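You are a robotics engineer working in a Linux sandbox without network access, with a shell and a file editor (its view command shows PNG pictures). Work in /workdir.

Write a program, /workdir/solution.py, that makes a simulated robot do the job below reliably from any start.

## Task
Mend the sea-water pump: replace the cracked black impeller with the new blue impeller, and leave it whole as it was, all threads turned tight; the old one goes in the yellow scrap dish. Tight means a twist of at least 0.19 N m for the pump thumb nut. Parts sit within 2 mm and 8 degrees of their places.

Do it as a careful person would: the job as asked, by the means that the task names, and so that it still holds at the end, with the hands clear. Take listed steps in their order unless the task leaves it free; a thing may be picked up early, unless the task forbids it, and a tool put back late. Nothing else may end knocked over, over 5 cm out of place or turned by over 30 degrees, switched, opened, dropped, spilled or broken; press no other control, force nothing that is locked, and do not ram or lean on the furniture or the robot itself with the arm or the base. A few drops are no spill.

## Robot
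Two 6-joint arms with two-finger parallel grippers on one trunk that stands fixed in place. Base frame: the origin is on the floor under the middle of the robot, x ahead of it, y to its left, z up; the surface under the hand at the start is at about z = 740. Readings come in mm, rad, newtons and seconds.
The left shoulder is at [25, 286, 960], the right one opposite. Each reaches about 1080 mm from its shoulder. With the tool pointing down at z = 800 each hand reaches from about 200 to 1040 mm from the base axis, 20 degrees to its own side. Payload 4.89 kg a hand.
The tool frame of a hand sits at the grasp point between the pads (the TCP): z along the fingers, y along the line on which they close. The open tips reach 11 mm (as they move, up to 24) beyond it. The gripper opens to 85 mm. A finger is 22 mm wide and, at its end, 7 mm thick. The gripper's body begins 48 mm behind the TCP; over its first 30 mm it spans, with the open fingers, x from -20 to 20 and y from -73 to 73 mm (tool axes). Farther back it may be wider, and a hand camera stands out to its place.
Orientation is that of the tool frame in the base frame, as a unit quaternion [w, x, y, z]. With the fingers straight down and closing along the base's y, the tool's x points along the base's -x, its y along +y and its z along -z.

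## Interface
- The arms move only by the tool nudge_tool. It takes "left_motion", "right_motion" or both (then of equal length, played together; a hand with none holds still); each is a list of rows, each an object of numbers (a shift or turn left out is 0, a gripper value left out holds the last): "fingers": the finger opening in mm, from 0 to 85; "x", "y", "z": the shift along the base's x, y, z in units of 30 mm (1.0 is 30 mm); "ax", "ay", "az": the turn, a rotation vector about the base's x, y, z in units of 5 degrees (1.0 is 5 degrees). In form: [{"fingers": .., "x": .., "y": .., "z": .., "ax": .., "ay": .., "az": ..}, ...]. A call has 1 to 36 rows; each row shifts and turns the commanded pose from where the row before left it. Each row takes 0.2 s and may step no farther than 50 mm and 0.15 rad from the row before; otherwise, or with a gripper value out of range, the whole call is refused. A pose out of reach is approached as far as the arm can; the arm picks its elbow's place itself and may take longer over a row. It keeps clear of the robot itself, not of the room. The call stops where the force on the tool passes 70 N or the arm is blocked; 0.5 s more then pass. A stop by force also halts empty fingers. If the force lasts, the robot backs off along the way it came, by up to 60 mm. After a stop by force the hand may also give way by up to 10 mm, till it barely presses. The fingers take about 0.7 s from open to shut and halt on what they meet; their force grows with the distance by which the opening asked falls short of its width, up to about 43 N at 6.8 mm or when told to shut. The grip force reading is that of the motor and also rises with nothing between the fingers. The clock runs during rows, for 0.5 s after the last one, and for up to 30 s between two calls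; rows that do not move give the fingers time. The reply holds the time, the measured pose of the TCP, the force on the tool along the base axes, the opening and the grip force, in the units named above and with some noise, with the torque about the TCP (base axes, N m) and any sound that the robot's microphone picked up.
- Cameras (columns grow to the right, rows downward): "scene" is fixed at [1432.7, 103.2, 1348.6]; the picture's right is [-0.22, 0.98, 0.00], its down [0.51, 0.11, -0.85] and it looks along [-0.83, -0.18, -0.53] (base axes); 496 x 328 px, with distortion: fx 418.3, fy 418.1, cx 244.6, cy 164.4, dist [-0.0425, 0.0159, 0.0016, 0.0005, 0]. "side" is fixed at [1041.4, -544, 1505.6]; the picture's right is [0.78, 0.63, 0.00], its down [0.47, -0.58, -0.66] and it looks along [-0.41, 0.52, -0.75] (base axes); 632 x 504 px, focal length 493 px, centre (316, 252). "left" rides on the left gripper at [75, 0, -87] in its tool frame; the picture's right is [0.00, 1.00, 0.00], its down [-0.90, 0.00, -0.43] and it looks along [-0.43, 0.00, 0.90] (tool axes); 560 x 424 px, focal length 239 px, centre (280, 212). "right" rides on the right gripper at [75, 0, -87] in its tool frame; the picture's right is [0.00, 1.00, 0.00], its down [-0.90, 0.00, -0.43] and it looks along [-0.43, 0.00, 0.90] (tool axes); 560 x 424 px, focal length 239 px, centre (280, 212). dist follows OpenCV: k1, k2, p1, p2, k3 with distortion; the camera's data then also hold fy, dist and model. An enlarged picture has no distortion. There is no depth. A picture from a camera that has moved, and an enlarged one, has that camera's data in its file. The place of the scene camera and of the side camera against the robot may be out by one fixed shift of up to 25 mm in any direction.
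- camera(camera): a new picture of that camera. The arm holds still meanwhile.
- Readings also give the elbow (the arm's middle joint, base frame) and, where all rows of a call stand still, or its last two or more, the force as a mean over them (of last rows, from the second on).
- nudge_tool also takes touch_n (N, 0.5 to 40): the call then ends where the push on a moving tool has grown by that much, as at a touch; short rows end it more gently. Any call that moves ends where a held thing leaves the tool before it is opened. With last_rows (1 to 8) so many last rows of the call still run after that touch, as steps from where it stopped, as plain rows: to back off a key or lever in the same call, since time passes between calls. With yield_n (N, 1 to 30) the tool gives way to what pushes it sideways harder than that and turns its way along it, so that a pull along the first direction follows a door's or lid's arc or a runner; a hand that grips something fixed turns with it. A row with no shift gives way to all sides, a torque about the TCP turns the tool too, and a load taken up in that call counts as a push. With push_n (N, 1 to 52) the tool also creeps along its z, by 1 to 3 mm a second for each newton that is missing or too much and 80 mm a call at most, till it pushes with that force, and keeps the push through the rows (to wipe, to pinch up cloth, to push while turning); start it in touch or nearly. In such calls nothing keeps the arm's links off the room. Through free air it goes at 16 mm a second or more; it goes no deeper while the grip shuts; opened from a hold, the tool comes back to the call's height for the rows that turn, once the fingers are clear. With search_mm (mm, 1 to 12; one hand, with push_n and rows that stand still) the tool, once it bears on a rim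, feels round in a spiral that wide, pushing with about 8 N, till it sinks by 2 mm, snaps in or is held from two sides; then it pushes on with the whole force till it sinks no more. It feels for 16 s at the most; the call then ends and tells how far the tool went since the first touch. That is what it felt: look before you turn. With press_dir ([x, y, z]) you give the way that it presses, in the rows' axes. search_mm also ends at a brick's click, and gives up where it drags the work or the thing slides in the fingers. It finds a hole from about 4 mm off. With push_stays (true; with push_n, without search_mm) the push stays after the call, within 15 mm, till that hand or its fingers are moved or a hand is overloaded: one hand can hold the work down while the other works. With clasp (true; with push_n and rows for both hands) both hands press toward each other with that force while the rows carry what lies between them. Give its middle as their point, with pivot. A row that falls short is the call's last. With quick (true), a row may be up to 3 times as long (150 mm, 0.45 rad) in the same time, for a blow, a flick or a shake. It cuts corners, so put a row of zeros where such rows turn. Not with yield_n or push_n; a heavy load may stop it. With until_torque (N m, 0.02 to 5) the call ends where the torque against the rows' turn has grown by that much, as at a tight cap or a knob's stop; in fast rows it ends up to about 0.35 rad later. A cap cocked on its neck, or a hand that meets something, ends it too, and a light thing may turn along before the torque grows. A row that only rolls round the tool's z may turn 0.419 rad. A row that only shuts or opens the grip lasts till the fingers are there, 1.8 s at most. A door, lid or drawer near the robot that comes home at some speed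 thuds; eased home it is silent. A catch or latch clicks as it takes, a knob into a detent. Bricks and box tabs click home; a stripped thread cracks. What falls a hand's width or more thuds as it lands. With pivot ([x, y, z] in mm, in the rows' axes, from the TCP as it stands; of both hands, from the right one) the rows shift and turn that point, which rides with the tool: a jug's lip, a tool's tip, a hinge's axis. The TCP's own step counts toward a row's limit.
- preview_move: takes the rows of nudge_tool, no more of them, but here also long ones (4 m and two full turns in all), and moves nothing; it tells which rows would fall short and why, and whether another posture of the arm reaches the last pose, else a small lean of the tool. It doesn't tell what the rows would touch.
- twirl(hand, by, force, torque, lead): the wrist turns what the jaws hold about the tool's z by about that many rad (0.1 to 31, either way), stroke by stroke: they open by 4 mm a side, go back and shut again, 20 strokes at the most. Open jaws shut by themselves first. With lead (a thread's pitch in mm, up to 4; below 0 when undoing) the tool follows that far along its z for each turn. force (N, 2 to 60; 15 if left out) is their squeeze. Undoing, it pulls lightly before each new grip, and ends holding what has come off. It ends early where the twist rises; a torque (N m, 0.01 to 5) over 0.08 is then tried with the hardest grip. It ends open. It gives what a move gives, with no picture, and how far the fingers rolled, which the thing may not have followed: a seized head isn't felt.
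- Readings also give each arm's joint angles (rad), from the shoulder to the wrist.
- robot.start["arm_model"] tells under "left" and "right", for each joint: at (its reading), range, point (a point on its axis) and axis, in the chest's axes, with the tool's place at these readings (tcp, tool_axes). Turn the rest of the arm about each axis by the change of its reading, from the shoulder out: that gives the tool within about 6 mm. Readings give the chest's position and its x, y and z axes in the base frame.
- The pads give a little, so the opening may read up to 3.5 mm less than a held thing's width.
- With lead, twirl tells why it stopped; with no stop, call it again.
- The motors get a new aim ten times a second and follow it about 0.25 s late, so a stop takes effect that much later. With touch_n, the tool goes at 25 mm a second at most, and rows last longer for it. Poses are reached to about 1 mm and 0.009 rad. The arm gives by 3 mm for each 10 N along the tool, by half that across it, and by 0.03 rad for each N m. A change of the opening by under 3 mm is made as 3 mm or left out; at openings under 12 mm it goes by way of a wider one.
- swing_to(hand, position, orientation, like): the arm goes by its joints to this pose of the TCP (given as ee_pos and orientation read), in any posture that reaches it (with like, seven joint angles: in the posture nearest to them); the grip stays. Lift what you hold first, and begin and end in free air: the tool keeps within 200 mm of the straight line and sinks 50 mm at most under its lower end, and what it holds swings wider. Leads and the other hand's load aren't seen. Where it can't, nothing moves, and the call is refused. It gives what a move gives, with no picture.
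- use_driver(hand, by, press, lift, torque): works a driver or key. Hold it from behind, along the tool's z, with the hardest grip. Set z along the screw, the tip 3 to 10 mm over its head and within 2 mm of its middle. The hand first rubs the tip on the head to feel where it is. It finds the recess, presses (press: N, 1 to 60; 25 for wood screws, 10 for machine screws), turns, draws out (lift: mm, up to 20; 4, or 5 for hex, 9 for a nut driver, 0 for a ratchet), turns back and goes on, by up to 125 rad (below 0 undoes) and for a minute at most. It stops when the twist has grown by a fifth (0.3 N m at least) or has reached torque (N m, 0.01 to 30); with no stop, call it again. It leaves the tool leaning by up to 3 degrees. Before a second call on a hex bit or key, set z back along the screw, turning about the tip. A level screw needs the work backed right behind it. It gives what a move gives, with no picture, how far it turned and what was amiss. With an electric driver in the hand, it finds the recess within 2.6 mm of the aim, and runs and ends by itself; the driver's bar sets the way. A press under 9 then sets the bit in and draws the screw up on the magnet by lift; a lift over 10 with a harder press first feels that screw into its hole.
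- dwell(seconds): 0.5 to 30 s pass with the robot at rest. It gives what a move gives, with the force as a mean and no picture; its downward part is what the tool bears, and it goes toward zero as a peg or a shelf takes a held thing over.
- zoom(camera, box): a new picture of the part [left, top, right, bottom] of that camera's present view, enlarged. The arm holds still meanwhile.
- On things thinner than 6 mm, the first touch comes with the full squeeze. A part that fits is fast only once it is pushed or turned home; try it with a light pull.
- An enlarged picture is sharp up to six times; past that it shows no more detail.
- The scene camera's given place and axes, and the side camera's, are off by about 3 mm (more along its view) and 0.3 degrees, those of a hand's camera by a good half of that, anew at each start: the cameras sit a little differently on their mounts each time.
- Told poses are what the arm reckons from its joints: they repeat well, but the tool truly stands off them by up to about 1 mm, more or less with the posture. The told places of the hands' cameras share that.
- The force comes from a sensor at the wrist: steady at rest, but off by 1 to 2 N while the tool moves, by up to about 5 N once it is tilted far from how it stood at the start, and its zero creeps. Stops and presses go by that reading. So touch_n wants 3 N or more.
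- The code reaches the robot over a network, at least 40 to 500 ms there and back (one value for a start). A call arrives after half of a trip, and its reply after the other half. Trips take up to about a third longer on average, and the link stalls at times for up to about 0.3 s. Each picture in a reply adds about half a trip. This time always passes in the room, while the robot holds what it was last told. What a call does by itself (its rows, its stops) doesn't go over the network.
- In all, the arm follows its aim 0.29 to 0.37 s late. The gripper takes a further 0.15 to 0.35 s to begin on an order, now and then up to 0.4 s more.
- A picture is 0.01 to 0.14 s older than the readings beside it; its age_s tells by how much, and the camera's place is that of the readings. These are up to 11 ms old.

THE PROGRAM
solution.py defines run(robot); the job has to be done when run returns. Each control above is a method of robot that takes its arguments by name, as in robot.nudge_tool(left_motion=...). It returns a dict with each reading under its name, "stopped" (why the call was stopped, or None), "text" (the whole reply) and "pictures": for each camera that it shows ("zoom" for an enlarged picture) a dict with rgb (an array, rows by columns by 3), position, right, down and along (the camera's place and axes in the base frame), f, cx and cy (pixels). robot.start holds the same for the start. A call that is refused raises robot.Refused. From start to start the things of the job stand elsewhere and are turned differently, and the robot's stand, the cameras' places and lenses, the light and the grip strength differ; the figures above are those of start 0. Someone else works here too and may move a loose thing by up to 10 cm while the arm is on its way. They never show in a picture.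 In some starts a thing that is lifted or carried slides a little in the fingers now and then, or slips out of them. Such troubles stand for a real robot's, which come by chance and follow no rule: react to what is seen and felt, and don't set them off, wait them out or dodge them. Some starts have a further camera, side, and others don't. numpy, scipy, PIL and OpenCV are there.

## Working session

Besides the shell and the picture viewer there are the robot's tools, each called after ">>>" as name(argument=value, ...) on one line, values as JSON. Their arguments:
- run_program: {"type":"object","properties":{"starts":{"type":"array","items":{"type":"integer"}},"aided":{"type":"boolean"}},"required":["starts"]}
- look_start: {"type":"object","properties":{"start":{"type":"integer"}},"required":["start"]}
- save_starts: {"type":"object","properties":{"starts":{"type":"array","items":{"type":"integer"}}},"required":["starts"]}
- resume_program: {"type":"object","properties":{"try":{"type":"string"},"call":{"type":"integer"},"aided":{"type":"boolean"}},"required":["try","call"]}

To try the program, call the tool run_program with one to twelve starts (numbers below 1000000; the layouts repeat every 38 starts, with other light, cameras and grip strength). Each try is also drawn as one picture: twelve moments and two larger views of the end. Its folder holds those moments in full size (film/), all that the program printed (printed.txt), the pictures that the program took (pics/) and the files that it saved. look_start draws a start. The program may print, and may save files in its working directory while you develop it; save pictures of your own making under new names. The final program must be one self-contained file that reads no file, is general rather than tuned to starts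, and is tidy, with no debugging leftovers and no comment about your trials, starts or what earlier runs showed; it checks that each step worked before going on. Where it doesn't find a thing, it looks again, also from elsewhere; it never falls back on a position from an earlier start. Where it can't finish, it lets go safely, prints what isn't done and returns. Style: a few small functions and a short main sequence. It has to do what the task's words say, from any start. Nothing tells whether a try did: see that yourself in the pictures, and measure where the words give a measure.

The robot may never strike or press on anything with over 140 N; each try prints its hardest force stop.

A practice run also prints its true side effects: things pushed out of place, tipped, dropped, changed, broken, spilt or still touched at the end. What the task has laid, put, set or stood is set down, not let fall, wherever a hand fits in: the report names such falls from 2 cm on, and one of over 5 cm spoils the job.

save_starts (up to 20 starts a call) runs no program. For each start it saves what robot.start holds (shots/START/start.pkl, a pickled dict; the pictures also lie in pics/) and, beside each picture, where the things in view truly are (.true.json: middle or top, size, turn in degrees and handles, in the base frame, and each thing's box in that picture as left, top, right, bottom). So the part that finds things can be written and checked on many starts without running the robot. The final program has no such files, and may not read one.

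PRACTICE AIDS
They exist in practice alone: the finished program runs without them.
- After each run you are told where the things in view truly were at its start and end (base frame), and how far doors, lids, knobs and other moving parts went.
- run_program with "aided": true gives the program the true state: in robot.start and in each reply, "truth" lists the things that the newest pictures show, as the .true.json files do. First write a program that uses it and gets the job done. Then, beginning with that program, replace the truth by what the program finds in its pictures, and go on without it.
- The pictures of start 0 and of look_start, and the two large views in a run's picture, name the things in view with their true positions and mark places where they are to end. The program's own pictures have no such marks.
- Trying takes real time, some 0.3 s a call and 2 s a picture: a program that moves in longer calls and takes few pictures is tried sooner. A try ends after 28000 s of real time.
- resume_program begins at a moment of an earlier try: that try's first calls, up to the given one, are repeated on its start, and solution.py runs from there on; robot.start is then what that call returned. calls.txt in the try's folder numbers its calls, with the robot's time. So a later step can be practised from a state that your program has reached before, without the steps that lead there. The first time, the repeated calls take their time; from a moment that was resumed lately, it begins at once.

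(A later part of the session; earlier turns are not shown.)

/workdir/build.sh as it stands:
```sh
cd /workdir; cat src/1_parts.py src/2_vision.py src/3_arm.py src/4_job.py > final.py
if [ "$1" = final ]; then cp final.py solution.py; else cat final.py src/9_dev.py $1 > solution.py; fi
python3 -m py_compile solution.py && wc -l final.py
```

```bash
cd /workdir && cat src/9_dev.py; cat lg.sh; cat vt.py
```

```text
# ================= development logging (not part of the final program)
import time as _t, functools as _f, traceback as _tb, builtins as _b, pickle as _pk
np.set_printoptions(precision=2,suppress=True,linewidth=200)
_log=open('log.txt','w'); _S=dict(d=0,n=0,t=0,truth={})
def _L(*a): _log.write(f"{_S['n']:4d} {_S['t']:6.1f} "+' '*_S['d']+' '.join(map(str,a))+'\n'); _log.flush()
def _d(x):
    if isinstance(x,np.ndarray) and x.shape==(4,4): return f"<{x[0,3]:.1f} {x[1,3]:.1f} {x[2,3]:.1f} y{yaw_of(x):.1f}"+(f" t{tilt_of(x):.1f}>" if tilt_of(x)>.05 else ">")
    if isinstance(x,Item): return x.part.name+(str(_S['job'].nuts.index(x)) if x.part is NUT else '')
    if isinstance(x,Part): return x.name
    if isinstance(x,(float,np.floating)): return f"{x:.2f}"
    if isinstance(x,(tuple,list)): return '('+' '.join(map(_d,x))+')'
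    if isinstance(x,(View,Job,Arm)): return ''
    if callable(x): return x.__name__
    return str(x)
def _wrapm(cls,name):
    fn=getattr(cls,name)
    @_f.wraps(fn)
    def g(self,*a,**k):
        _S['job']=self; (name in _QUIET[:-3]) or _L('>',name,*map(_d,a)); _S['d']+=1
        try: r=fn(self,*a,**k)
        finally: _S['d']-=1
        ex=''
        if name in('find_pump','calibrate','put_pump_back','pull_within_reach'): ex='pump '+_d(self.pump)
        if name=='calibrate': ex+=f" mount {gap(np.eye(4),self.arm.mount)}"
        if name in('check_hold','pick_up') and self.load: ex='held '+_d(self.load.held)
        if name not in _QUIET or ex: _L('<',name,_d(r),ex)
        if name in('attempt','pick_up'):
            try: _pk.dump(_state(self),open(f"state_{_S['n']}.pkl",'wb'))
            except Exception as e: _L('nostate',e)
        return r
    setattr(cls,name,g)
_QUIET=('find_pump','free_hand','release','lift_clear','attempt','go_round_nut','lay_aside')
def _items(j): return j.nuts+[j.cover,j.chamber,j.old,j.new]
def _state(j):
    return dict(side=j.arm.side,mount=j.arm.mount,aim=j.arm.aim,pump=j.pump,home=j.home,dish=j.dish,load=_items(j).index(j.load) if j.load else None,
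        items=[(i.on_pump,i.at,i.spot,i.held) for i in _items(j)])
def _restore(j,path):
    s=_pk.load(open(path,'rb')); j.arms.sort(key=lambda a:a.side!=s['side']); j.arm=j.arms[0]
    j.arm.mount,j.arm.aim,j.pump,j.home,j.dish=s['mount'],s['aim'],s['pump'],s['home'],s['dish']
    for i,v in zip(_items(j),s['items']): i.on_pump,i.at,i.spot,i.held=v
    j.load=None if s['load'] is None else _items(j)[s['load']]
for _n,_v in list(vars(Job).items()):
    if callable(_v) and not isinstance(_v,staticmethod) and not _n.startswith('_') and _n not in ('travel','over_nut','sightings','see','see_nuts','seated','free_mat','best_hold'): _wrapm(Job,_n)
_match=match
def match(view,part,levels,centre,radius,*a,**k):
    t=_t.process_time(); r=_match(view,part,levels,centre,radius,*a,**k); _L('match',part.name,'r',round(radius),_d(r),f'{_t.process_time()-t:.1f}s'); return r
_fit=fit
def fit(view,part,guess,spread):
    r=_fit(view,part,guess,spread)
    if spread is GRIPPED: _L('fit',_d(guess),_d(r),gap(guess,r[0]))
    return r
class _Robot:
    def __init__(s,r): s._r=r; s.start=r.start; s.Refused=r.Refused; s.tr(r.start)
    def tr(s,r):
        for t in r.get('truth',[]) or []:
            if 'centre' not in t or 'yaw' not in t or 'tilt' not in t: continue
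            old=_S['truth'].setdefault(t['name'],[]); key=(*map(int,t['centre']),int(t['yaw']),int(t['tilt']))
            if not any(np.abs(np.subtract(key[:3],o[:3])).max()<1.5 and abs(wrap(key[3]-o[3]))<3 and abs(key[4]-o[4])<2 for o in old[-(6 if 'nut' in t['name'] else 1):]):
                old.append(key); _L('   TRUE',t['name'],key)
    def __getattr__(s,name):
        fn=getattr(s._r,name)
        def g(**k):
            r=fn(**k); _S['n']+=1; _S['t']=r.get('time_s',_S['t'])
            if name not in('camera','zoom'):
                h='left' if 'left_motion' in k or k.get('hand')=='left' else 'right'; rows=k.get(h+'_motion',[])
                fs=[x['fingers'] for x in rows if 'fingers' in x]; opt={a:b for a,b in k.items() if 'motion' not in a}
                q=r[h+'_orientation']; R=Rotation.from_quat(np.roll(q,-1)).as_matrix()@FLIP[:3,:3]
                extra=[l[:70] for l in r['text'].split('\n') if l and not l.startswith(('left_','right_','chest','time_s','left joints','right joints','truth','stopped'))]
                _L('.',h[0],len(rows),fs or '',opt or '',np.array(r[h+'_ee_pos']).round(1).tolist(),f"y{np.degrees(np.arctan2(R[1,0],R[0,0])):.1f} F{r[h+'_ft_force']} T{r[h+'_ft_torque'][2]} w{r[h+'_width']} g{r[h+'_grasp_force']}",'STOP '+r['stopped'].split('): ')[-1][:40] if r['stopped'] else 'e'+str((np.array(r[h+'_ee_pos'])-_S['aim'][:3,3]).round(1).tolist()).replace(' ','')+f" s{_S['step']:.0f}" if name=='nudge_tool' else '',extra or '')
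            s.tr(r); return r
        return g
_run=run
def print(*a): _L(*a); _b.print(*a)
def run(robot):
    try: _run(_Robot(robot))
    except Exception: _L(_tb.format_exc()); _b.print(_tb.format_exc()[-400:])
def _job(robot,run,call):
    """a Job as it was after that call of that run"""
    now=robot.start; n=int(run.split('start')[1].split('_')[0])
    robot.start=_pk.load(open(f'/workdir/shots/{n}/start.pkl','rb'))
    j=Job(robot); robot.start=now
    for a in j.arms: a.reply.update(now); a.aim=a.hand
    _restore(j,f'/workdir/runs/{run}/state_{call}.pkl'); _S['job']=j; _S['n']=call
    return j
_play=Arm.play
def _play2(self,rows,**o):
    aim=self.aim
    for row in rows: aim=shifted(aim,self.UNITS*[row.get(k,0) for k in self.KEYS])
    _S['aim']=aim; _S['step']=max(np.linalg.norm([30*r.get(k,0) for k in 'xyz']) for r in rows)
    return _play(self,rows,**o)
Arm.play=_play2
# usage: lg.sh RUN FROM TO [grep -v pattern]
awk -v a=$2 -v b=$3 '$1>=a && $1<=b' runs/$1/log.txt | grep -vE "${4:-@@@}" | sed 's/  */ /g' | cut -c1-170
import sys,json,glob,time,numpy as np
from PIL import Image
exec(open('/workdir/src/1_parts.py').read()+open('/workdir/src/2_vision.py').read())
np.set_printoptions(precision=2,suppress=True,linewidth=200)
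def load(f):
    p=json.load(open(f[:-4]+'.json')); p={k:(np.array(v) if isinstance(v,list) else v) for k,v in p.items()}
    p['rgb']=np.array(Image.open(f).convert('RGB')); return p
def m0():
    d=np.load('/workdir/d0.npy'); return moved(np.r_[d[:3],np.degrees(d[3:])])
def desc(at): return f"{at[:3,3]} yaw {yaw_of(at):.2f} rot {Rotation.from_matrix(at[:3,:3]@pose(yaw=-yaw_of(at))[:3,:3]).as_rotvec(degrees=True)[:2]}"
def overlay(view,part,at,size=620,pad=1.15):
    px=view.project(place(at,part.outline[:,:3])); c=(px.max(0)+px.min(0))/2; h=(px.max(0)-px.min(0)).max()/2*pad; k=size/(2*h)
    M=np.array([[k,0,size/2-k*c[0]],[0,k,size/2-k*c[1]]]); im=cv2.warpAffine(view.rgb,M,(size,size),flags=cv2.INTER_CUBIC).clip(0,255).astype(np.uint8)
    per=view.f/np.linalg.norm(at[:3,3]-view.camera[:3,3]); reach=max(.4*per,1.4)
    _,e,w=edges_near(view,part,at,reach); ok=w*(np.linalg.norm(e-px,axis=1)<.6*reach)
    for q,o in zip(px@M[:,:2].T+M[:,2],ok): cv2.circle(im,(int(round(q[0]*16)),int(round(q[1]*16))),18,(0,255,0) if o>.5 else (255,0,255),-1,cv2.LINE_AA,4)
    return im
def sheet(ims,cols,out='/workdir/v/a.png'):
    ims=list(ims)
    while len(ims)%cols: ims.append(np.zeros_like(ims[0]))
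    Image.fromarray(np.vstack([np.hstack(ims[i:i+cols]) for i in range(0,len(ims),cols)])).save(out)
def V(run,n,mount=None): return View(load(glob.glob(f'/workdir/runs/{run}/pics/{n:03d}_*.png')[0]),m0() if mount is None else mount)
import re,pickle
def picmap(run):
    calls=[int(l.split()[0].rstrip(':')) for l in open(f'/workdir/runs/{run}/calls.txt') if l.split() and l.split()[-1] in('zoom','camera')]
    fs=sorted(f for f in glob.glob(f'/workdir/runs/{run}/pics/*.png') if not f.split('/')[-1].startswith('000'))
    fs.sort(key=lambda f:int(f.split('/')[-1].split('_')[0]))
    return dict(zip(calls[-len(fs):],fs))
def mount_of(run):
    st=sorted(glob.glob(f'/workdir/runs/{run}/state_*.pkl'),key=lambda f:int(f.split('_')[-1][:-4]))
    return pickle.load(open(st[-1],'rb'))['mount']
```

```bash
cd /workdir && sh build.sh && ls runs | tail -30 && nproc
```

```text
905 final.py
014_start0
015_start0
016_start0
016_start3
017_start0
017_start3
018_start0
018_start1
018_start12
019_start0
019_start1
019_start12
019_start5
019_start6
019_start7
020_start7
021_start1
021_start10
021_start11
021_start12
021_start13
021_start14
021_start16
021_start19
021_start27
021_start5
021_start8
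021_start9
022_start13
023_start14
2
```

>>> run_program(starts=[15,17,18,20,21,22,23,24,25,26,28,29], aided=true)

```text
start 15: the program ran to its end; ended at 939 s after 466 calls; force stops 0; side effects: none; picture: runs/024_start15/film.png
truly, at the start (base frame, mm): new blue impeller middle [654.0, 152.0, 760.0], turned 111.0 degrees; pump chamber middle [845.0, -4.0, 808.0], turned 180.0 degrees; pump cover middle [845.0, -4.0, 830.0], turned 180.0 degrees; pump thumb nut middle [845.0, -34.0, 833.0], turned 180.0 degrees; pump thumb nut middle [879.0, 24.0, 833.0], turned 180.0 degrees; pump thumb nut middle [811.0, 24.0, 833.0], turned 180.0 degrees; yellow scrap dish inside top [545.0, 10.0, 753.0], turned 180.0 degrees; pump leaflet middle [764.0, -277.0, 873.0], turned 174.0 degrees; yellow scrap dish middle [545.0, 10.0, 761.0], turned 180.0 degrees
truly, at the end (base frame, mm): new blue impeller middle [845.0, 5.0, 806.0], turned 121.0 degrees; pump chamber middle [845.0, -4.0, 808.0], turned -180.0 degrees; pump cover middle [845.0, -4.0, 830.0], turned -180.0 degrees; pump thumb nut middle [845.0, -33.0, 833.0], turned 87.0 degrees; pump thumb nut middle [879.0, 25.0, 833.0], turned 73.0 degrees; pump thumb nut middle [811.0, 25.0, 833.0], turned 68.0 degrees; cracked black impeller middle [545.0, 8.0, 764.0], turned 180.0 degrees; yellow scrap dish inside top [545.0, 9.0, 753.0], turned 180.0 degrees; yellow scrap dish middle [545.0, 9.0, 761.0], turned 180.0 degrees
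Trouble: the new impeller has moved.
The pump is mended.

start 17: the program ran to its end; ended at 575 s after 308 calls; force stops 0; side effects: none; picture: runs/024_start17/film.png
truly, at the start (base frame, mm): new blue impeller middle [564.0, 48.0, 760.0], turned 23.0 degrees; pump chamber middle [795.0, -104.0, 808.0], turned 180.0 degrees; pump cover middle [795.0, -104.0, 830.0], turned 180.0 degrees; pump thumb nut middle [795.0, -134.0, 833.0], turned 180.0 degrees; pump thumb nut middle [829.0, -76.0, 833.0], turned 180.0 degrees; pump thumb nut middle [761.0, -76.0, 833.0], turned 180.0 degrees; yellow scrap dish inside top [495.0, -90.0, 753.0], turned 180.0 degrees; pump leaflet middle [813.0, -378.0, 873.0], turned 179.0 degrees; yellow scrap dish middle [495.0, -90.0, 761.0], turned 180.0 degrees; pump pedestal middle [795.0, -95.0, 793.0], turned 180.0 degrees; pump kit board middle [795.0, -70.0, 744.0], turned 180.0 degrees
truly, at the end (base frame, mm): new blue impeller middle [563.0, 48.0, 760.0], turned 23.0 degrees; pump chamber middle [794.0, -104.0, 808.0], turned -180.0 degrees; pump cover middle [737.0, -24.0, 771.0], turned -179.0 degrees; pump thumb nut middle [811.0, 26.0, 756.0], turned 103.0 degrees; pump thumb nut middle [784.0, 73.0, 756.0], turned 131.0 degrees; pump thumb nut middle [770.0, 34.0, 756.0], turned 113.0 degrees; cracked black impeller middle [794.0, -95.0, 806.0], turned -180.0 degrees; yellow scrap dish inside top [494.0, -90.0, 753.0], turned 180.0 degrees; yellow scrap dish middle [494.0, -90.0, 761.0], turned 180.0 degrees; pump pedestal middle [794.0, -95.0, 793.0], turned -180.0 degrees; pump kit board middle [794.0, -70.0, 744.0], turned 180.0 degrees
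Trouble: a part slipped out of the fingers.
Trouble: the cover is not to be found.
Trouble: the cover is not to be found.
Trouble: the cover is not to be found.
Trouble: the cover is not to be found.
Trouble: the cover is not to be found.
Not done: take off the cover, take off the chamber, scrap the old impeller, put on the new impeller, put on the chamber, put on the cover, put on the thumb nut, put on the thumb nut, put on the thumb nut, tighten the thumb nut, tighten the thumb nut, tighten the thumb nut, put the pump back, see that the old impeller is in the dish.

start 18: the program ran to its end; ended at 834 s after 420 calls; force stops 0; side effects: none; picture: runs/024_start18/film.png
truly, at the start (base frame, mm): new blue impeller middle [659.0, 41.0, 760.0], turned 81.0 degrees; pump chamber middle [795.0, -104.0, 808.0], turned 180.0 degrees; pump cover middle [795.0, -104.0, 830.0], turned 180.0 degrees; pump thumb nut middle [795.0, -134.0, 833.0], turned 180.0 degrees; pump thumb nut middle [829.0, -76.0, 833.0], turned 180.0 degrees; pump thumb nut middle [761.0, -76.0, 833.0], turned 180.0 degrees; yellow scrap dish inside top [495.0, -90.0, 753.0], turned 180.0 degrees; pump leaflet middle [791.0, -372.0, 873.0], turned 178.0 degrees; yellow scrap dish middle [495.0, -90.0, 761.0], turned 180.0 degrees
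truly, at the end (base frame, mm): new blue impeller middle [795.0, -96.0, 806.0], turned 60.0 degrees; pump chamber middle [795.0, -106.0, 808.0], turned 180.0 degrees; pump cover middle [794.0, -105.0, 830.0], turned -180.0 degrees; pump thumb nut middle [795.0, -135.0, 833.0], turned 87.0 degrees; pump thumb nut middle [829.0, -76.0, 833.0], turned 49.0 degrees; pump thumb nut middle [761.0, -76.0, 833.0], turned 75.0 degrees; cracked black impeller middle [496.0, -92.0, 764.0], turned -180.0 degrees; yellow scrap dish inside top [495.0, -90.0, 753.0], turned 180.0 degrees; yellow scrap dish middle [495.0, -90.0, 761.0], turned 180.0 degrees
The pump is mended.

start 20: the program ran to its end; ended at 836 s after 441 calls; force stops 0; side effects: none; picture: runs/024_start20/film.png
truly, at the start (base frame, mm): new blue impeller middle [647.0, 120.0, 760.0], turned 54.0 degrees; pump chamber middle [845.0, -4.0, 808.0], turned 180.0 degrees; pump cover middle [845.0, -4.0, 830.0], turned 180.0 degrees; pump thumb nut middle [845.0, -34.0, 833.0], turned 180.0 degrees; pump thumb nut middle [879.0, 24.0, 833.0], turned 180.0 degrees; pump thumb nut middle [811.0, 24.0, 833.0], turned 180.0 degrees; yellow scrap dish inside top [545.0, 10.0, 753.0], turned 180.0 degrees; pump leaflet middle [856.0, -267.0, 873.0], turned -179.0 degrees; yellow scrap dish middle [545.0, 10.0, 761.0], turned 180.0 degrees
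truly, at the end (base frame, mm): new blue impeller middle [844.0, 6.0, 806.0], turned 60.0 degrees; pump chamber middle [845.0, -3.0, 808.0], turned -179.0 degrees; pump cover middle [845.0, -3.0, 830.0], turned -179.0 degrees; pump thumb nut middle [845.0, -32.0, 833.0], turned -106.0 degrees; pump thumb nut middle [878.0, 26.0, 833.0], turned 82.0 degrees; pump thumb nut middle [811.0, 26.0, 833.0], turned 81.0 degrees; cracked black impeller middle [544.0, 10.0, 764.0], turned 180.0 degrees; yellow scrap dish inside top [544.0, 10.0, 753.0], turned 180.0 degrees; yellow scrap dish middle [544.0, 10.0, 761.0], turned 180.0 degrees
The pump is mended.

start 21: the program ran to its end; ended at 935 s after 423 calls; force stops 0; side effects: none; picture: runs/024_start21/film.png
truly, at the start (base frame, mm): new blue impeller middle [650.0, 74.0, 760.0], turned -129.0 degrees; pump chamber middle [795.0, -104.0, 808.0], turned 180.0 degrees; pump cover middle [795.0, -104.0, 830.0], turned 180.0 degrees; pump thumb nut middle [795.0, -134.0, 833.0], turned 180.0 degrees; pump thumb nut middle [829.0, -76.0, 833.0], turned 180.0 degrees; pump thumb nut middle [761.0, -76.0, 833.0], turned 180.0 degrees; yellow scrap dish inside top [495.0, -90.0, 753.0], turned 180.0 degrees; pump leaflet middle [832.0, -373.0, 873.0], turned 175.0 degrees; yellow scrap dish middle [495.0, -90.0, 761.0], turned 180.0 degrees
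truly, at the end (base frame, mm): new blue impeller middle [794.0, -96.0, 806.0], turned -120.0 degrees; pump chamber middle [793.0, -106.0, 808.0], turned -180.0 degrees; pump cover middle [793.0, -105.0, 830.0], turned -180.0 degrees; pump thumb nut middle [794.0, -135.0, 833.0], turned 93.0 degrees; pump thumb nut middle [827.0, -77.0, 833.0], turned 41.0 degrees; pump thumb nut middle [760.0, -77.0, 833.0], turned 79.0 degrees; cracked black impeller middle [494.0, -91.0, 764.0], turned 180.0 degrees; yellow scrap dish inside top [494.0, -91.0, 753.0], turned 180.0 degrees; yellow scrap dish middle [494.0, -91.0, 761.0], turned 180.0 degrees
The pump is mended.

start 22: the program ran to its end; ended at 862 s after 493 calls; force stops 0; side effects: none; picture: runs/024_start22/film.png
truly, at the start (base frame, mm): new blue impeller middle [653.0, 123.0, 760.0], turned 16.0 degrees; pump chamber middle [795.0, -54.0, 808.0], turned 180.0 degrees; pump cover middle [795.0, -54.0, 830.0], turned 180.0 degrees; pump thumb nut middle [795.0, -84.0, 833.0], turned 180.0 degrees; pump thumb nut middle [829.0, -26.0, 833.0], turned 180.0 degrees; pump thumb nut middle [761.0, -26.0, 833.0], turned 180.0 degrees; yellow scrap dish inside top [495.0, -40.0, 753.0], turned 180.0 degrees; pump leaflet middle [745.0, -320.0, 873.0], turned -179.0 degrees; yellow scrap dish middle [495.0, -40.0, 761.0], turned 180.0 degrees; pump pedestal middle [795.0, -45.0, 793.0], turned 180.0 degrees
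truly, at the end (base frame, mm): new blue impeller middle [794.0, -45.0, 806.0], turned 0.0 degrees; pump chamber middle [795.0, -54.0, 808.0], turned -180.0 degrees; pump cover middle [795.0, -54.0, 830.0], turned 180.0 degrees; pump thumb nut middle [794.0, -84.0, 833.0], turned 85.0 degrees; pump thumb nut middle [828.0, -26.0, 833.0], turned -59.0 degrees; pump thumb nut middle [780.0, 68.0, 762.0], turned 69.0 degrees; cracked black impeller middle [494.0, -40.0, 764.0], turned 180.0 degrees; yellow scrap dish inside top [495.0, -40.0, 753.0], turned 180.0 degrees; pump pedestal middle [794.0, -45.0, 793.0], turned -180.0 degrees; pump kit board middle [795.0, -20.0, 744.0], turned 180.0 degrees; yellow scrap dish middle [495.0, -40.0, 761.0], turned 180.0 degrees; pump leaflet middle [745.0, -320.0, 873.0], turned -179.0 degrees
Trouble: a part slipped out of the fingers.
Trouble: the thumb nut is not to be found.
Trouble: the thumb nut is not to be found.
Trouble: the thumb nut is not to be found.
Trouble: the thumb nut is not to be found.
Trouble: the thumb nut is not to be found.
Not done: put on the thumb nut, tighten the thumb nut, tighten the thumb nut, tighten the thumb nut, put the pump back, see that the old impeller is in the dish.

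start 23: the program ran to its end; ended at 964 s after 420 calls; force stops 0; side effects: none; picture: runs/024_start23/film.png
truly, at the start (base frame, mm): new blue impeller middle [676.0, 27.0, 760.0], turned 53.0 degrees; pump chamber middle [795.0, -104.0, 808.0], turned 180.0 degrees; pump cover middle [795.0, -104.0, 830.0], turned 180.0 degrees; pump thumb nut middle [795.0, -134.0, 833.0], turned 180.0 degrees; pump thumb nut middle [829.0, -76.0, 833.0], turned 180.0 degrees; pump thumb nut middle [761.0, -76.0, 833.0], turned 180.0 degrees; yellow scrap dish inside top [495.0, -90.0, 753.0], turned 180.0 degrees; yellow scrap dish middle [495.0, -90.0, 761.0], turned 180.0 degrees; pump leaflet middle [820.0, -370.0, 873.0], turned 174.0 degrees; pump kit board middle [795.0, -70.0, 744.0], turned 180.0 degrees; pump pedestal middle [795.0, -95.0, 793.0], turned 180.0 degrees
truly, at the end (base frame, mm): new blue impeller middle [795.0, -96.0, 806.0], turned 60.0 degrees; pump chamber middle [795.0, -105.0, 808.0], turned -180.0 degrees; pump cover middle [795.0, -105.0, 830.0], turned 180.0 degrees; pump thumb nut middle [795.0, -135.0, 833.0], turned 114.0 degrees; pump thumb nut middle [829.0, -76.0, 833.0], turned 48.0 degrees; pump thumb nut middle [761.0, -76.0, 833.0], turned 72.0 degrees; cracked black impeller middle [496.0, -91.0, 764.0], turned 180.0 degrees; yellow scrap dish inside top [495.0, -91.0, 753.0], turned 180.0 degrees; yellow scrap dish middle [495.0, -91.0, 761.0], turned 180.0 degrees
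The pump is mended.

start 24: the program ran to its end; ended at 775 s after 411 calls; force stops 0; side effects: none; picture: runs/024_start24/film.png
truly, at the start (base frame, mm): new blue impeller middle [604.0, 71.0, 760.0], turned 127.0 degrees; pump chamber middle [795.0, -4.0, 808.0], turned 180.0 degrees; pump cover middle [795.0, -4.0, 830.0], turned 180.0 degrees; pump thumb nut middle [795.0, -34.0, 833.0], turned 180.0 degrees; pump thumb nut middle [829.0, 24.0, 833.0], turned 180.0 degrees; pump thumb nut middle [761.0, 24.0, 833.0], turned 180.0 degrees; yellow scrap dish inside top [495.0, 10.0, 753.0], turned 180.0 degrees; pump leaflet middle [741.0, -266.0, 873.0], turned 176.0 degrees; yellow scrap dish middle [495.0, 10.0, 761.0], turned 180.0 degrees; pump pedestal middle [795.0, 5.0, 793.0], turned 180.0 degrees
truly, at the end (base frame, mm): new blue impeller middle [794.0, 5.0, 806.0], turned 120.0 degrees; pump chamber middle [794.0, -5.0, 808.0], turned 180.0 degrees; pump cover middle [794.0, -5.0, 831.0], turned 180.0 degrees; pump thumb nut middle [828.0, 24.0, 833.0], turned 64.0 degrees; pump thumb nut middle [794.0, -34.0, 834.0], turned 121.0 degrees; pump thumb nut middle [766.0, 173.0, 756.0], turned -110.0 degrees; cracked black impeller middle [495.0, 9.0, 764.0], turned 180.0 degrees; yellow scrap dish inside top [494.0, 10.0, 753.0], turned 180.0 degrees; yellow scrap dish middle [494.0, 10.0, 761.0], turned 180.0 degrees; pump pedestal middle [794.0, 5.0, 793.0], turned 180.0 degrees; pump kit board middle [794.0, 30.0, 744.0], turned 180.0 degrees
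Trouble: the thumb nut has moved.
Trouble: a part slipped out of the fingers.
Trouble: the thumb nut has moved.
Trouble: the thumb nut has moved.
Trouble: the thumb nut has moved.
Trouble: the thumb nut has moved.
Trouble: the thumb nut has moved.
Trouble: the thumb nut has moved.
Not done: put on the thumb nut, tighten the thumb nut, tighten the thumb nut, tighten the thumb nut, put the pump back, see that the old impeller is in the dish.

start 25: the program ran to its end; ended at 950 s after 443 calls; force stops 0; side effects: none; picture: runs/024_start25/film.png
truly, at the start (base frame, mm): new blue impeller middle [559.0, 40.0, 760.0], turned 85.0 degrees; pump chamber middle [795.0, -104.0, 808.0], turned 180.0 degrees; pump cover middle [795.0, -104.0, 830.0], turned 180.0 degrees; pump thumb nut middle [795.0, -134.0, 833.0], turned 180.0 degrees; pump thumb nut middle [829.0, -76.0, 833.0], turned 180.0 degrees; pump thumb nut middle [761.0, -76.0, 833.0], turned 180.0 degrees; yellow scrap dish inside top [495.0, -90.0, 753.0], turned 180.0 degrees; pump leaflet middle [846.0, -377.0, 873.0], turned 178.0 degrees; yellow scrap dish middle [495.0, -90.0, 761.0], turned 180.0 degrees
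truly, at the end (base frame, mm): new blue impeller middle [794.0, -95.0, 806.0], turned 60.0 degrees; pump chamber middle [794.0, -105.0, 808.0], turned -180.0 degrees; pump cover middle [794.0, -105.0, 830.0], turned 180.0 degrees; pump thumb nut middle [807.0, 93.0, 756.0], turned 79.0 degrees; pump thumb nut middle [828.0, -76.0, 833.0], turned 51.0 degrees; pump thumb nut middle [794.0, -134.0, 834.0], turned 120.0 degrees; cracked black impeller middle [496.0, -91.0, 764.0], turned -180.0 degrees; yellow scrap dish inside top [494.0, -90.0, 753.0], turned 180.0 degrees; yellow scrap dish middle [494.0, -90.0, 761.0], turned 180.0 degrees; pump pedestal middle [794.0, -95.0, 793.0], turned 180.0 degrees; pump kit board middle [794.0, -70.0, 744.0], turned 180.0 degrees
Trouble: the new impeller does not go on.
Trouble: the chamber has moved.
Trouble: a part slipped out of the fingers.
Trouble: a part slipped out of the fingers.
Trouble: the thumb nut has moved.
Trouble: the thumb nut has moved.
Trouble: the thumb nut has moved.
Trouble: the thumb nut has moved.
Trouble: the thumb nut has moved.
Trouble: the thumb nut has moved.
Not done: put on the thumb nut, tighten the thumb nut, tighten the thumb nut, tighten the thumb nut, put the pump back, see that the old impeller is in the dish.

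start 26: the program ran to its end; ended at 908 s after 427 calls; force stops 0; side effects: none; picture: runs/024_start26/film.png
truly, at the start (base frame, mm): new blue impeller middle [630.0, 113.0, 760.0], turned 143.0 degrees; pump chamber middle [795.0, -54.0, 808.0], turned 180.0 degrees; pump cover middle [795.0, -54.0, 830.0], turned 180.0 degrees; pump thumb nut middle [795.0, -84.0, 833.0], turned 180.0 degrees; pump thumb nut middle [829.0, -26.0, 833.0], turned 180.0 degrees; pump thumb nut middle [761.0, -26.0, 833.0], turned 180.0 degrees; yellow scrap dish inside top [495.0, -40.0, 753.0], turned 180.0 degrees; pump leaflet middle [766.0, -326.0, 873.0], turned -174.0 degrees; yellow scrap dish middle [495.0, -40.0, 761.0], turned 180.0 degrees; pump pedestal middle [795.0, -45.0, 793.0], turned 180.0 degrees
truly, at the end (base frame, mm): new blue impeller middle [795.0, -45.0, 806.0], turned 119.0 degrees; pump chamber middle [795.0, -53.0, 808.0], turned -180.0 degrees; pump cover middle [794.0, -54.0, 830.0], turned 180.0 degrees; pump thumb nut middle [795.0, -84.0, 833.0], turned 84.0 degrees; pump thumb nut middle [829.0, -25.0, 833.0], turned 125.0 degrees; pump thumb nut middle [761.0, -25.0, 833.0], turned 67.0 degrees; cracked black impeller middle [495.0, -40.0, 764.0], turned -180.0 degrees; yellow scrap dish inside top [495.0, -40.0, 753.0], turned 180.0 degrees; yellow scrap dish middle [495.0, -40.0, 761.0], turned 180.0 degrees
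Trouble: the thumb nut has moved.
The pump is mended.

start 28: the program ran to its end; ended at 871 s after 429 calls; force stops 0; side effects: none; picture: runs/024_start28/film.png
truly, at the start (base frame, mm): new blue impeller middle [588.0, 181.0, 760.0], turned 25.0 degrees; pump chamber middle [795.0, -4.0, 808.0], turned 180.0 degrees; pump cover middle [795.0, -4.0, 830.0], turned 180.0 degrees; pump thumb nut middle [795.0, -34.0, 833.0], turned 180.0 degrees; pump thumb nut middle [829.0, 24.0, 833.0], turned 180.0 degrees; pump thumb nut middle [761.0, 24.0, 833.0], turned 180.0 degrees; yellow scrap dish inside top [495.0, 10.0, 753.0], turned 180.0 degrees; yellow scrap dish middle [495.0, 10.0, 761.0], turned 180.0 degrees; pump leaflet middle [862.0, -258.0, 873.0], turned 178.0 degrees; pump pedestal middle [795.0, 5.0, 793.0], turned 180.0 degrees
truly, at the end (base frame, mm): new blue impeller middle [795.0, 4.0, 806.0], turned 0.0 degrees; pump chamber middle [796.0, -5.0, 808.0], turned -180.0 degrees; pump cover middle [796.0, -5.0, 830.0], turned 180.0 degrees; pump thumb nut middle [795.0, -35.0, 833.0], turned 88.0 degrees; pump thumb nut middle [829.0, 24.0, 833.0], turned 85.0 degrees; pump thumb nut middle [762.0, 24.0, 833.0], turned 70.0 degrees; cracked black impeller middle [496.0, 10.0, 764.0], turned 180.0 degrees; yellow scrap dish inside top [495.0, 9.0, 753.0], turned 180.0 degrees; yellow scrap dish middle [495.0, 9.0, 761.0], turned 180.0 degrees
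Trouble: the cover has moved.
The pump is mended.

start 29: the program ran to its end; ended at 869 s after 420 calls; force stops 0; side effects: none; picture: runs/024_start29/film.png
truly, at the start (base frame, mm): new blue impeller middle [550.0, 46.0, 760.0], turned -55.0 degrees; pump chamber middle [795.0, -104.0, 808.0], turned 180.0 degrees; pump cover middle [795.0, -104.0, 830.0], turned 180.0 degrees; pump thumb nut middle [795.0, -134.0, 833.0], turned 180.0 degrees; pump thumb nut middle [829.0, -76.0, 833.0], turned 180.0 degrees; pump thumb nut middle [761.0, -76.0, 833.0], turned 180.0 degrees; yellow scrap dish inside top [495.0, -90.0, 753.0], turned 180.0 degrees; pump leaflet middle [756.0, -369.0, 873.0], turned -179.0 degrees; yellow scrap dish middle [495.0, -90.0, 761.0], turned 180.0 degrees
truly, at the end (base frame, mm): new blue impeller middle [796.0, -95.0, 806.0], turned -60.0 degrees; pump chamber middle [796.0, -104.0, 808.0], turned 180.0 degrees; pump cover middle [796.0, -103.0, 830.0], turned 180.0 degrees; pump thumb nut middle [796.0, -133.0, 833.0], turned 92.0 degrees; pump thumb nut middle [830.0, -75.0, 833.0], turned 68.0 degrees; pump thumb nut middle [762.0, -75.0, 833.0], turned 68.0 degrees; cracked black impeller middle [497.0, -89.0, 764.0], turned 180.0 degrees; yellow scrap dish inside top [496.0, -90.0, 753.0], turned 180.0 degrees; yellow scrap dish middle [496.0, -90.0, 761.0], turned 180.0 degrees
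The pump is mended.
```

```bash
cd /workdir; grep -n "Trouble" runs/024_start24/log.txt runs/024_start25/log.txt runs/024_start22/log.txt runs/024_start17/log.txt runs/024_start26/log.txt runs/024_start28/log.txt runs/024_start15/log.txt | cut -c1-140
```

```text
runs/024_start24/log.txt:619: 247  477.8  Trouble: the thumb nut has moved.
runs/024_start24/log.txt:747: 309  599.5  Trouble: a part slipped out of the fingers.
runs/024_start24/log.txt:876: 373  728.9  Trouble: the thumb nut has moved.
runs/024_start24/log.txt:893: 380  737.0  Trouble: the thumb nut has moved.
runs/024_start24/log.txt:910: 387  745.2  Trouble: the thumb nut has moved.
runs/024_start24/log.txt:927: 394  753.5  Trouble: the thumb nut has moved.
runs/024_start24/log.txt:944: 401  761.6  Trouble: the thumb nut has moved.
runs/024_start24/log.txt:961: 408  769.9  Trouble: the thumb nut has moved.
runs/024_start25/log.txt:469: 195  464.3  Trouble: the new impeller does not go on.
runs/024_start25/log.txt:572: 232  524.6  Trouble: the chamber has moved.
runs/024_start25/log.txt:657: 267  585.0  Trouble: a part slipped out of the fingers.
runs/024_start25/log.txt:832: 339  746.6  Trouble: a part slipped out of the fingers.
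runs/024_start25/log.txt:965: 409  894.4  Trouble: the thumb nut has moved.
runs/024_start25/log.txt:981: 415  903.8  Trouble: the thumb nut has moved.
runs/024_start25/log.txt:997: 421  913.6  Trouble: the thumb nut has moved.
runs/024_start25/log.txt:1013: 427  923.0  Trouble: the thumb nut has moved.
runs/024_start25/log.txt:1029: 433  932.5  Trouble: the thumb nut has moved.
runs/024_start25/log.txt:1046: 440  943.1  Trouble: the thumb nut has moved.
runs/024_start22/log.txt:812: 331  667.5  Trouble: a part slipped out of the fingers.
runs/024_start22/log.txt:853: 364  705.1  Trouble: the thumb nut is not to be found.
runs/024_start22/log.txt:895: 398  747.0  Trouble: the thumb nut is not to be found.
runs/024_start22/log.txt:933: 428  783.9  Trouble: the thumb nut is not to be found.
runs/024_start22/log.txt:973: 460  818.7  Trouble: the thumb nut is not to be found.
runs/024_start22/log.txt:1013: 492  859.4  Trouble: the thumb nut is not to be found.
runs/024_start17/log.txt:297: 126  311.5  Trouble: a part slipped out of the fingers.
runs/024_start17/log.txt:342: 163  365.4  Trouble: the cover is not to be found.
runs/024_start17/log.txt:385: 199  417.5  Trouble: the cover is not to be found.
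runs/024_start17/log.txt:428: 235  470.9  Trouble: the cover is not to be found.
runs/024_start17/log.txt:471: 271  521.6  Trouble: the cover is not to be found.
runs/024_start17/log.txt:514: 307  571.4  Trouble: the cover is not to be found.
runs/024_start26/log.txt:615: 243  503.5  Trouble: the thumb nut has moved.
runs/024_start28/log.txt:556: 224  457.6  Trouble: the cover has moved.
runs/024_start15/log.txt:475: 206  444.9  Trouble: the new impeller has moved.
```

```bash
cd /workdir && sh lg.sh 024_start24 366 388; echo; sh lg.sh 024_start25 402 416
```

```text
 366 722.2 match thumb nut r 151 (<756.4 168.4 749.0 y0.5> 0.42) 0.3s
 367 724.2 . l 4 [85] [776.0, 167.7, 890.4] y-0.2 F[0.2, 0.0, 0.3] T0.0 w85.3 g0.0 e[-0.4,-0.7,0.4] s37 
 368 724.2 match thumb nut r 20 (<766.6 173.4 740.0 y12.2> 0.54) 0.3s
 369 725.6 . l 1 [85] [786.1, 172.7, 890.2] y-0.1 F[-0.1, 0.5, -0.3] T-0.02 w85.3 g0.0 e[-0.5,-0.7,0.2] s11 
 370 725.6 match thumb nut r 20 (<766.3 173.2 740.0 y12.2> 0.49) 0.2s
 370 725.6 < find <766.3 173.2 740.0 y-17.8> 
 370 725.6 > grasp thumb nut0 <766.3 173.2 740.0 y-17.8>
 371 727.6 . l 1 [35] [765.7, 172.6, 890.0] y-3.0 F[0.3, 0.2, -0.4] T0.0 w34.8 g0.0 e[-0.6,-0.6,0.0] s20 
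 372 728.9 . l 3 [35] [766.0, 172.3, 797.4] y-3.0 F[0.2, 0.1, -0.2] T-0.01 w34.8 g0.1 e[-0.3,-0.9,-0.1] s31 
 373 728.9 match thumb nut r 4 (<768.3 173.0 740.0 y12.4> 0.30) 0.1s
 373 728.9 Trouble: the thumb nut has moved.
 374 730.5 . l 1 [42.8] [765.9, 172.3, 797.7] y-3.0 F[0.5, 0.5, -0.3] T-0.01 w42.9 g0.0 e[-0.4,0.2,0.2] s0 
 375 732.2 . l 5 [765.9, 172.3, 890.1] y-3.0 F[-0.4, 0.6, 0.1] T0.0 w42.9 g0.1 e[-0.4,0.2,0.1] s18 
 375 732.2 > put_on thumb nut0
 375 732.2 > lift_off_seat thumb nut0
 375 732.2 < lift_off_seat None 
 375 732.2 > pick_up thumb nut0
 375 732.2 > lift_off_seat thumb nut0
 375 732.2 < lift_off_seat None 
 375 732.2 > find thumb nut <766.3 173.2 740.0 y-17.8> (749.00 761.00 740.00)
 376 733.8 . l 1 [85] [785.8, 174.2, 890.1] y0.1 F[-0.4, 0.7, 0.1] T0.01 w85.3 g0.0 e[-0.5,1.0,0.1] s20 
 377 733.8 match thumb nut r 20 (<766.2 173.2 740.0 y12.2> 0.53) 0.2s
 377 733.8 < find <766.2 173.2 740.0 y-17.8> 
 377 733.8 > grasp thumb nut0 <766.2 173.2 740.0 y-17.8>
 378 735.7 . l 1 [35] [766.1, 173.8, 890.2] y-2.6 F[-0.3, 0.5, -0.3] T0.0 w35.1 g0.0 e[-0.1,0.6,0.2] s20 
 379 737.0 . l 3 [35] [766.0, 173.5, 797.4] y-2.6 F[0.0, 0.0, 0.2] T0.0 w35.1 g0.1 e[-0.2,0.3,-0.1] s31 
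 380 737.0 match thumb nut r 4 (<768.1 173.1 740.0 y12.2> 0.32) 0.1s
 380 737.0 Trouble: the thumb nut has moved.
 381 738.7 . l 1 [43.1] [766.0, 173.5, 797.7] y-2.6 F[0.0, 0.1, 0.0] T-0.01 w43.2 g0.1 e[-0.2,0.3,0.2] s0 
 382 740.4 . l 5 [765.6, 173.7, 890.6] y-2.6 F[0.0, 0.3, -0.8] T-0.01 w43.2 g0.0 e[-0.6,0.5,0.6] s18 
 382 740.4 > put_on thumb nut0
 382 740.4 > lift_off_seat thumb nut0
 382 740.4 < lift_off_seat None 
 382 740.4 > pick_up thumb nut0
 382 740.4 > lift_off_seat thumb nut0
 382 740.4 < lift_off_seat None 
 382 740.4 > find thumb nut <766.2 173.2 740.0 y-17.8> (749.00 761.00 740.00)
 383 741.9 . l 1 [85] [786.1, 174.1, 890.3] y-0.0 F[0.3, -0.4, 0.1] T0.0 w85.3 g0.0 e[-0.1,0.9,0.3] s20 
 384 741.9 match thumb nut r 20 (<766.5 173.3 740.0 y12.2> 0.52) 0.2s
 384 741.9 < find <766.5 173.3 740.0 y-17.8> 
 384 741.9 > grasp thumb nut0 <766.5 173.3 740.0 y-17.8>
 385 743.9 . l 1 [35] [766.3, 174.0, 890.4] y-2.7 F[0.7, 0.1, -0.4] T-0.01 w34.8 g0.2 e[-0.2,0.7,0.4] s20 
 386 745.2 . l 3 [35] [766.5, 173.7, 798.0] y-2.7 F[0.2, 0.2, 0.2] T0.02 w34.8 g0.0 e[0.0,0.4,0.5] s31 
 387 745.2 match thumb nut r 4 (<768.2 173.0 740.0 y12.1> 0.28) 0.1s
 387 745.2 Trouble: the thumb nut has moved.
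 388 746.8 . l 1 [42.8] [766.1, 173.9, 797.8] y-2.7 F[0.0, 0.4, -0.3] T0.02 w42.9 g0.1 e[-0.4,0.6,0.3] s0 

 402 885.5 match thumb nut r 151 (<799.1 89.7 761.0 y3.6> 0.38) 0.3s
 403 888.3 . r 3 [85] [815.6, 86.4, 890.6] y0.3 F[-0.5, -0.3, 0.7] T-0.01 w85.3 g0.1 e[-3.5,-3.3,0.6] s39 ['right hand out of reach, approached as far as the arm can: row
 404 888.3 match thumb nut r 20 (<807.4 95.2 740.0 y6.2> 0.48) 0.2s
 405 890.3 . r 1 [85] [816.5, 86.8, 890.6] y0.5 F[-0.2, 0.1, 0.4] T-0.01 w85.3 g0.0 e[-10.9,-8.4,0.6] s15 ['right hand out of reach, approached as far as the arm can: row
 406 890.3 match thumb nut r 20 (<807.4 95.1 740.0 y6.2> 0.49) 0.2s
 406 890.3 < find <807.4 95.1 740.0 y36.2> 
 406 890.3 > grasp thumb nut0 <807.4 95.1 740.0 y36.2>
 407 892.8 . r 3 [35] [807.5, 94.7, 889.5] y21.3 F[0.2, -0.3, 0.2] T0.01 w35.4 g0.1 e[0.1,-0.4,-0.5] s4 
 408 894.4 . r 3 [35] [807.3, 94.5, 797.7] y21.1 F[-0.5, -0.2, 0.2] T0.0 w35.4 g0.0 e[-0.1,-0.6,0.2] s31 
 409 894.4 match thumb nut r 4 (<808.6 96.0 740.0 y6.5> 0.35) 0.1s
 409 894.4 Trouble: the thumb nut has moved.
 410 896.6 . r 1 [43.4] [807.3, 94.5, 797.5] y21.1 F[-0.2, 0.0, 0.4] T0.01 w43.9 g0.1 e[-0.1,-0.6,-0.0] s0 
 411 898.8 . r 5 [807.6, 94.8, 890.2] y21.1 F[-0.1, 0.0, 0.1] T0.0 w43.9 g0.1 e[0.2,-0.3,0.2] s18 
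 411 898.8 > put_on thumb nut0
 411 898.8 > lift_off_seat thumb nut0
 411 898.8 < lift_off_seat None 
 411 898.8 > pick_up thumb nut0
 411 898.8 > lift_off_seat thumb nut0
 411 898.8 < lift_off_seat None 
 411 898.8 > find thumb nut <807.4 95.1 740.0 y36.2> (749.00 761.00 740.00)
 412 900.7 . r 3 [85] [810.1, 94.0, 889.7] y17.4 F[-0.2, -0.1, 0.4] T-0.02 w85.3 g0.0 e[-17.3,-1.1,-0.3] s7 ['right hand out of reach, approached as far as the arm can: r
 413 900.7 match thumb nut r 20 (<807.6 95.3 740.0 y6.3> 0.46) 0.2s
 413 900.7 < find <807.6 95.3 740.0 y36.3> 
 413 900.7 > grasp thumb nut0 <807.6 95.3 740.0 y36.3>
 414 903.8 . r 3 [35] [808.2, 95.3, 797.6] y21.2 F[-0.2, -0.6, 0.8] T-0.01 w34.7 g0.1 e[0.6,0.0,0.1] s31 
 415 903.8 match thumb nut r 4 (<808.6 96.0 740.0 y6.4> 0.35) 0.1s
 415 903.8 Trouble: the thumb nut has moved.
 416 906.1 . r 1 [42.7] [808.2, 95.3, 797.6] y21.2 F[-0.3, -0.5, 0.6] T-0.01 w42.8 g0.0 e[0.6,0.0,0.1] s0 
```

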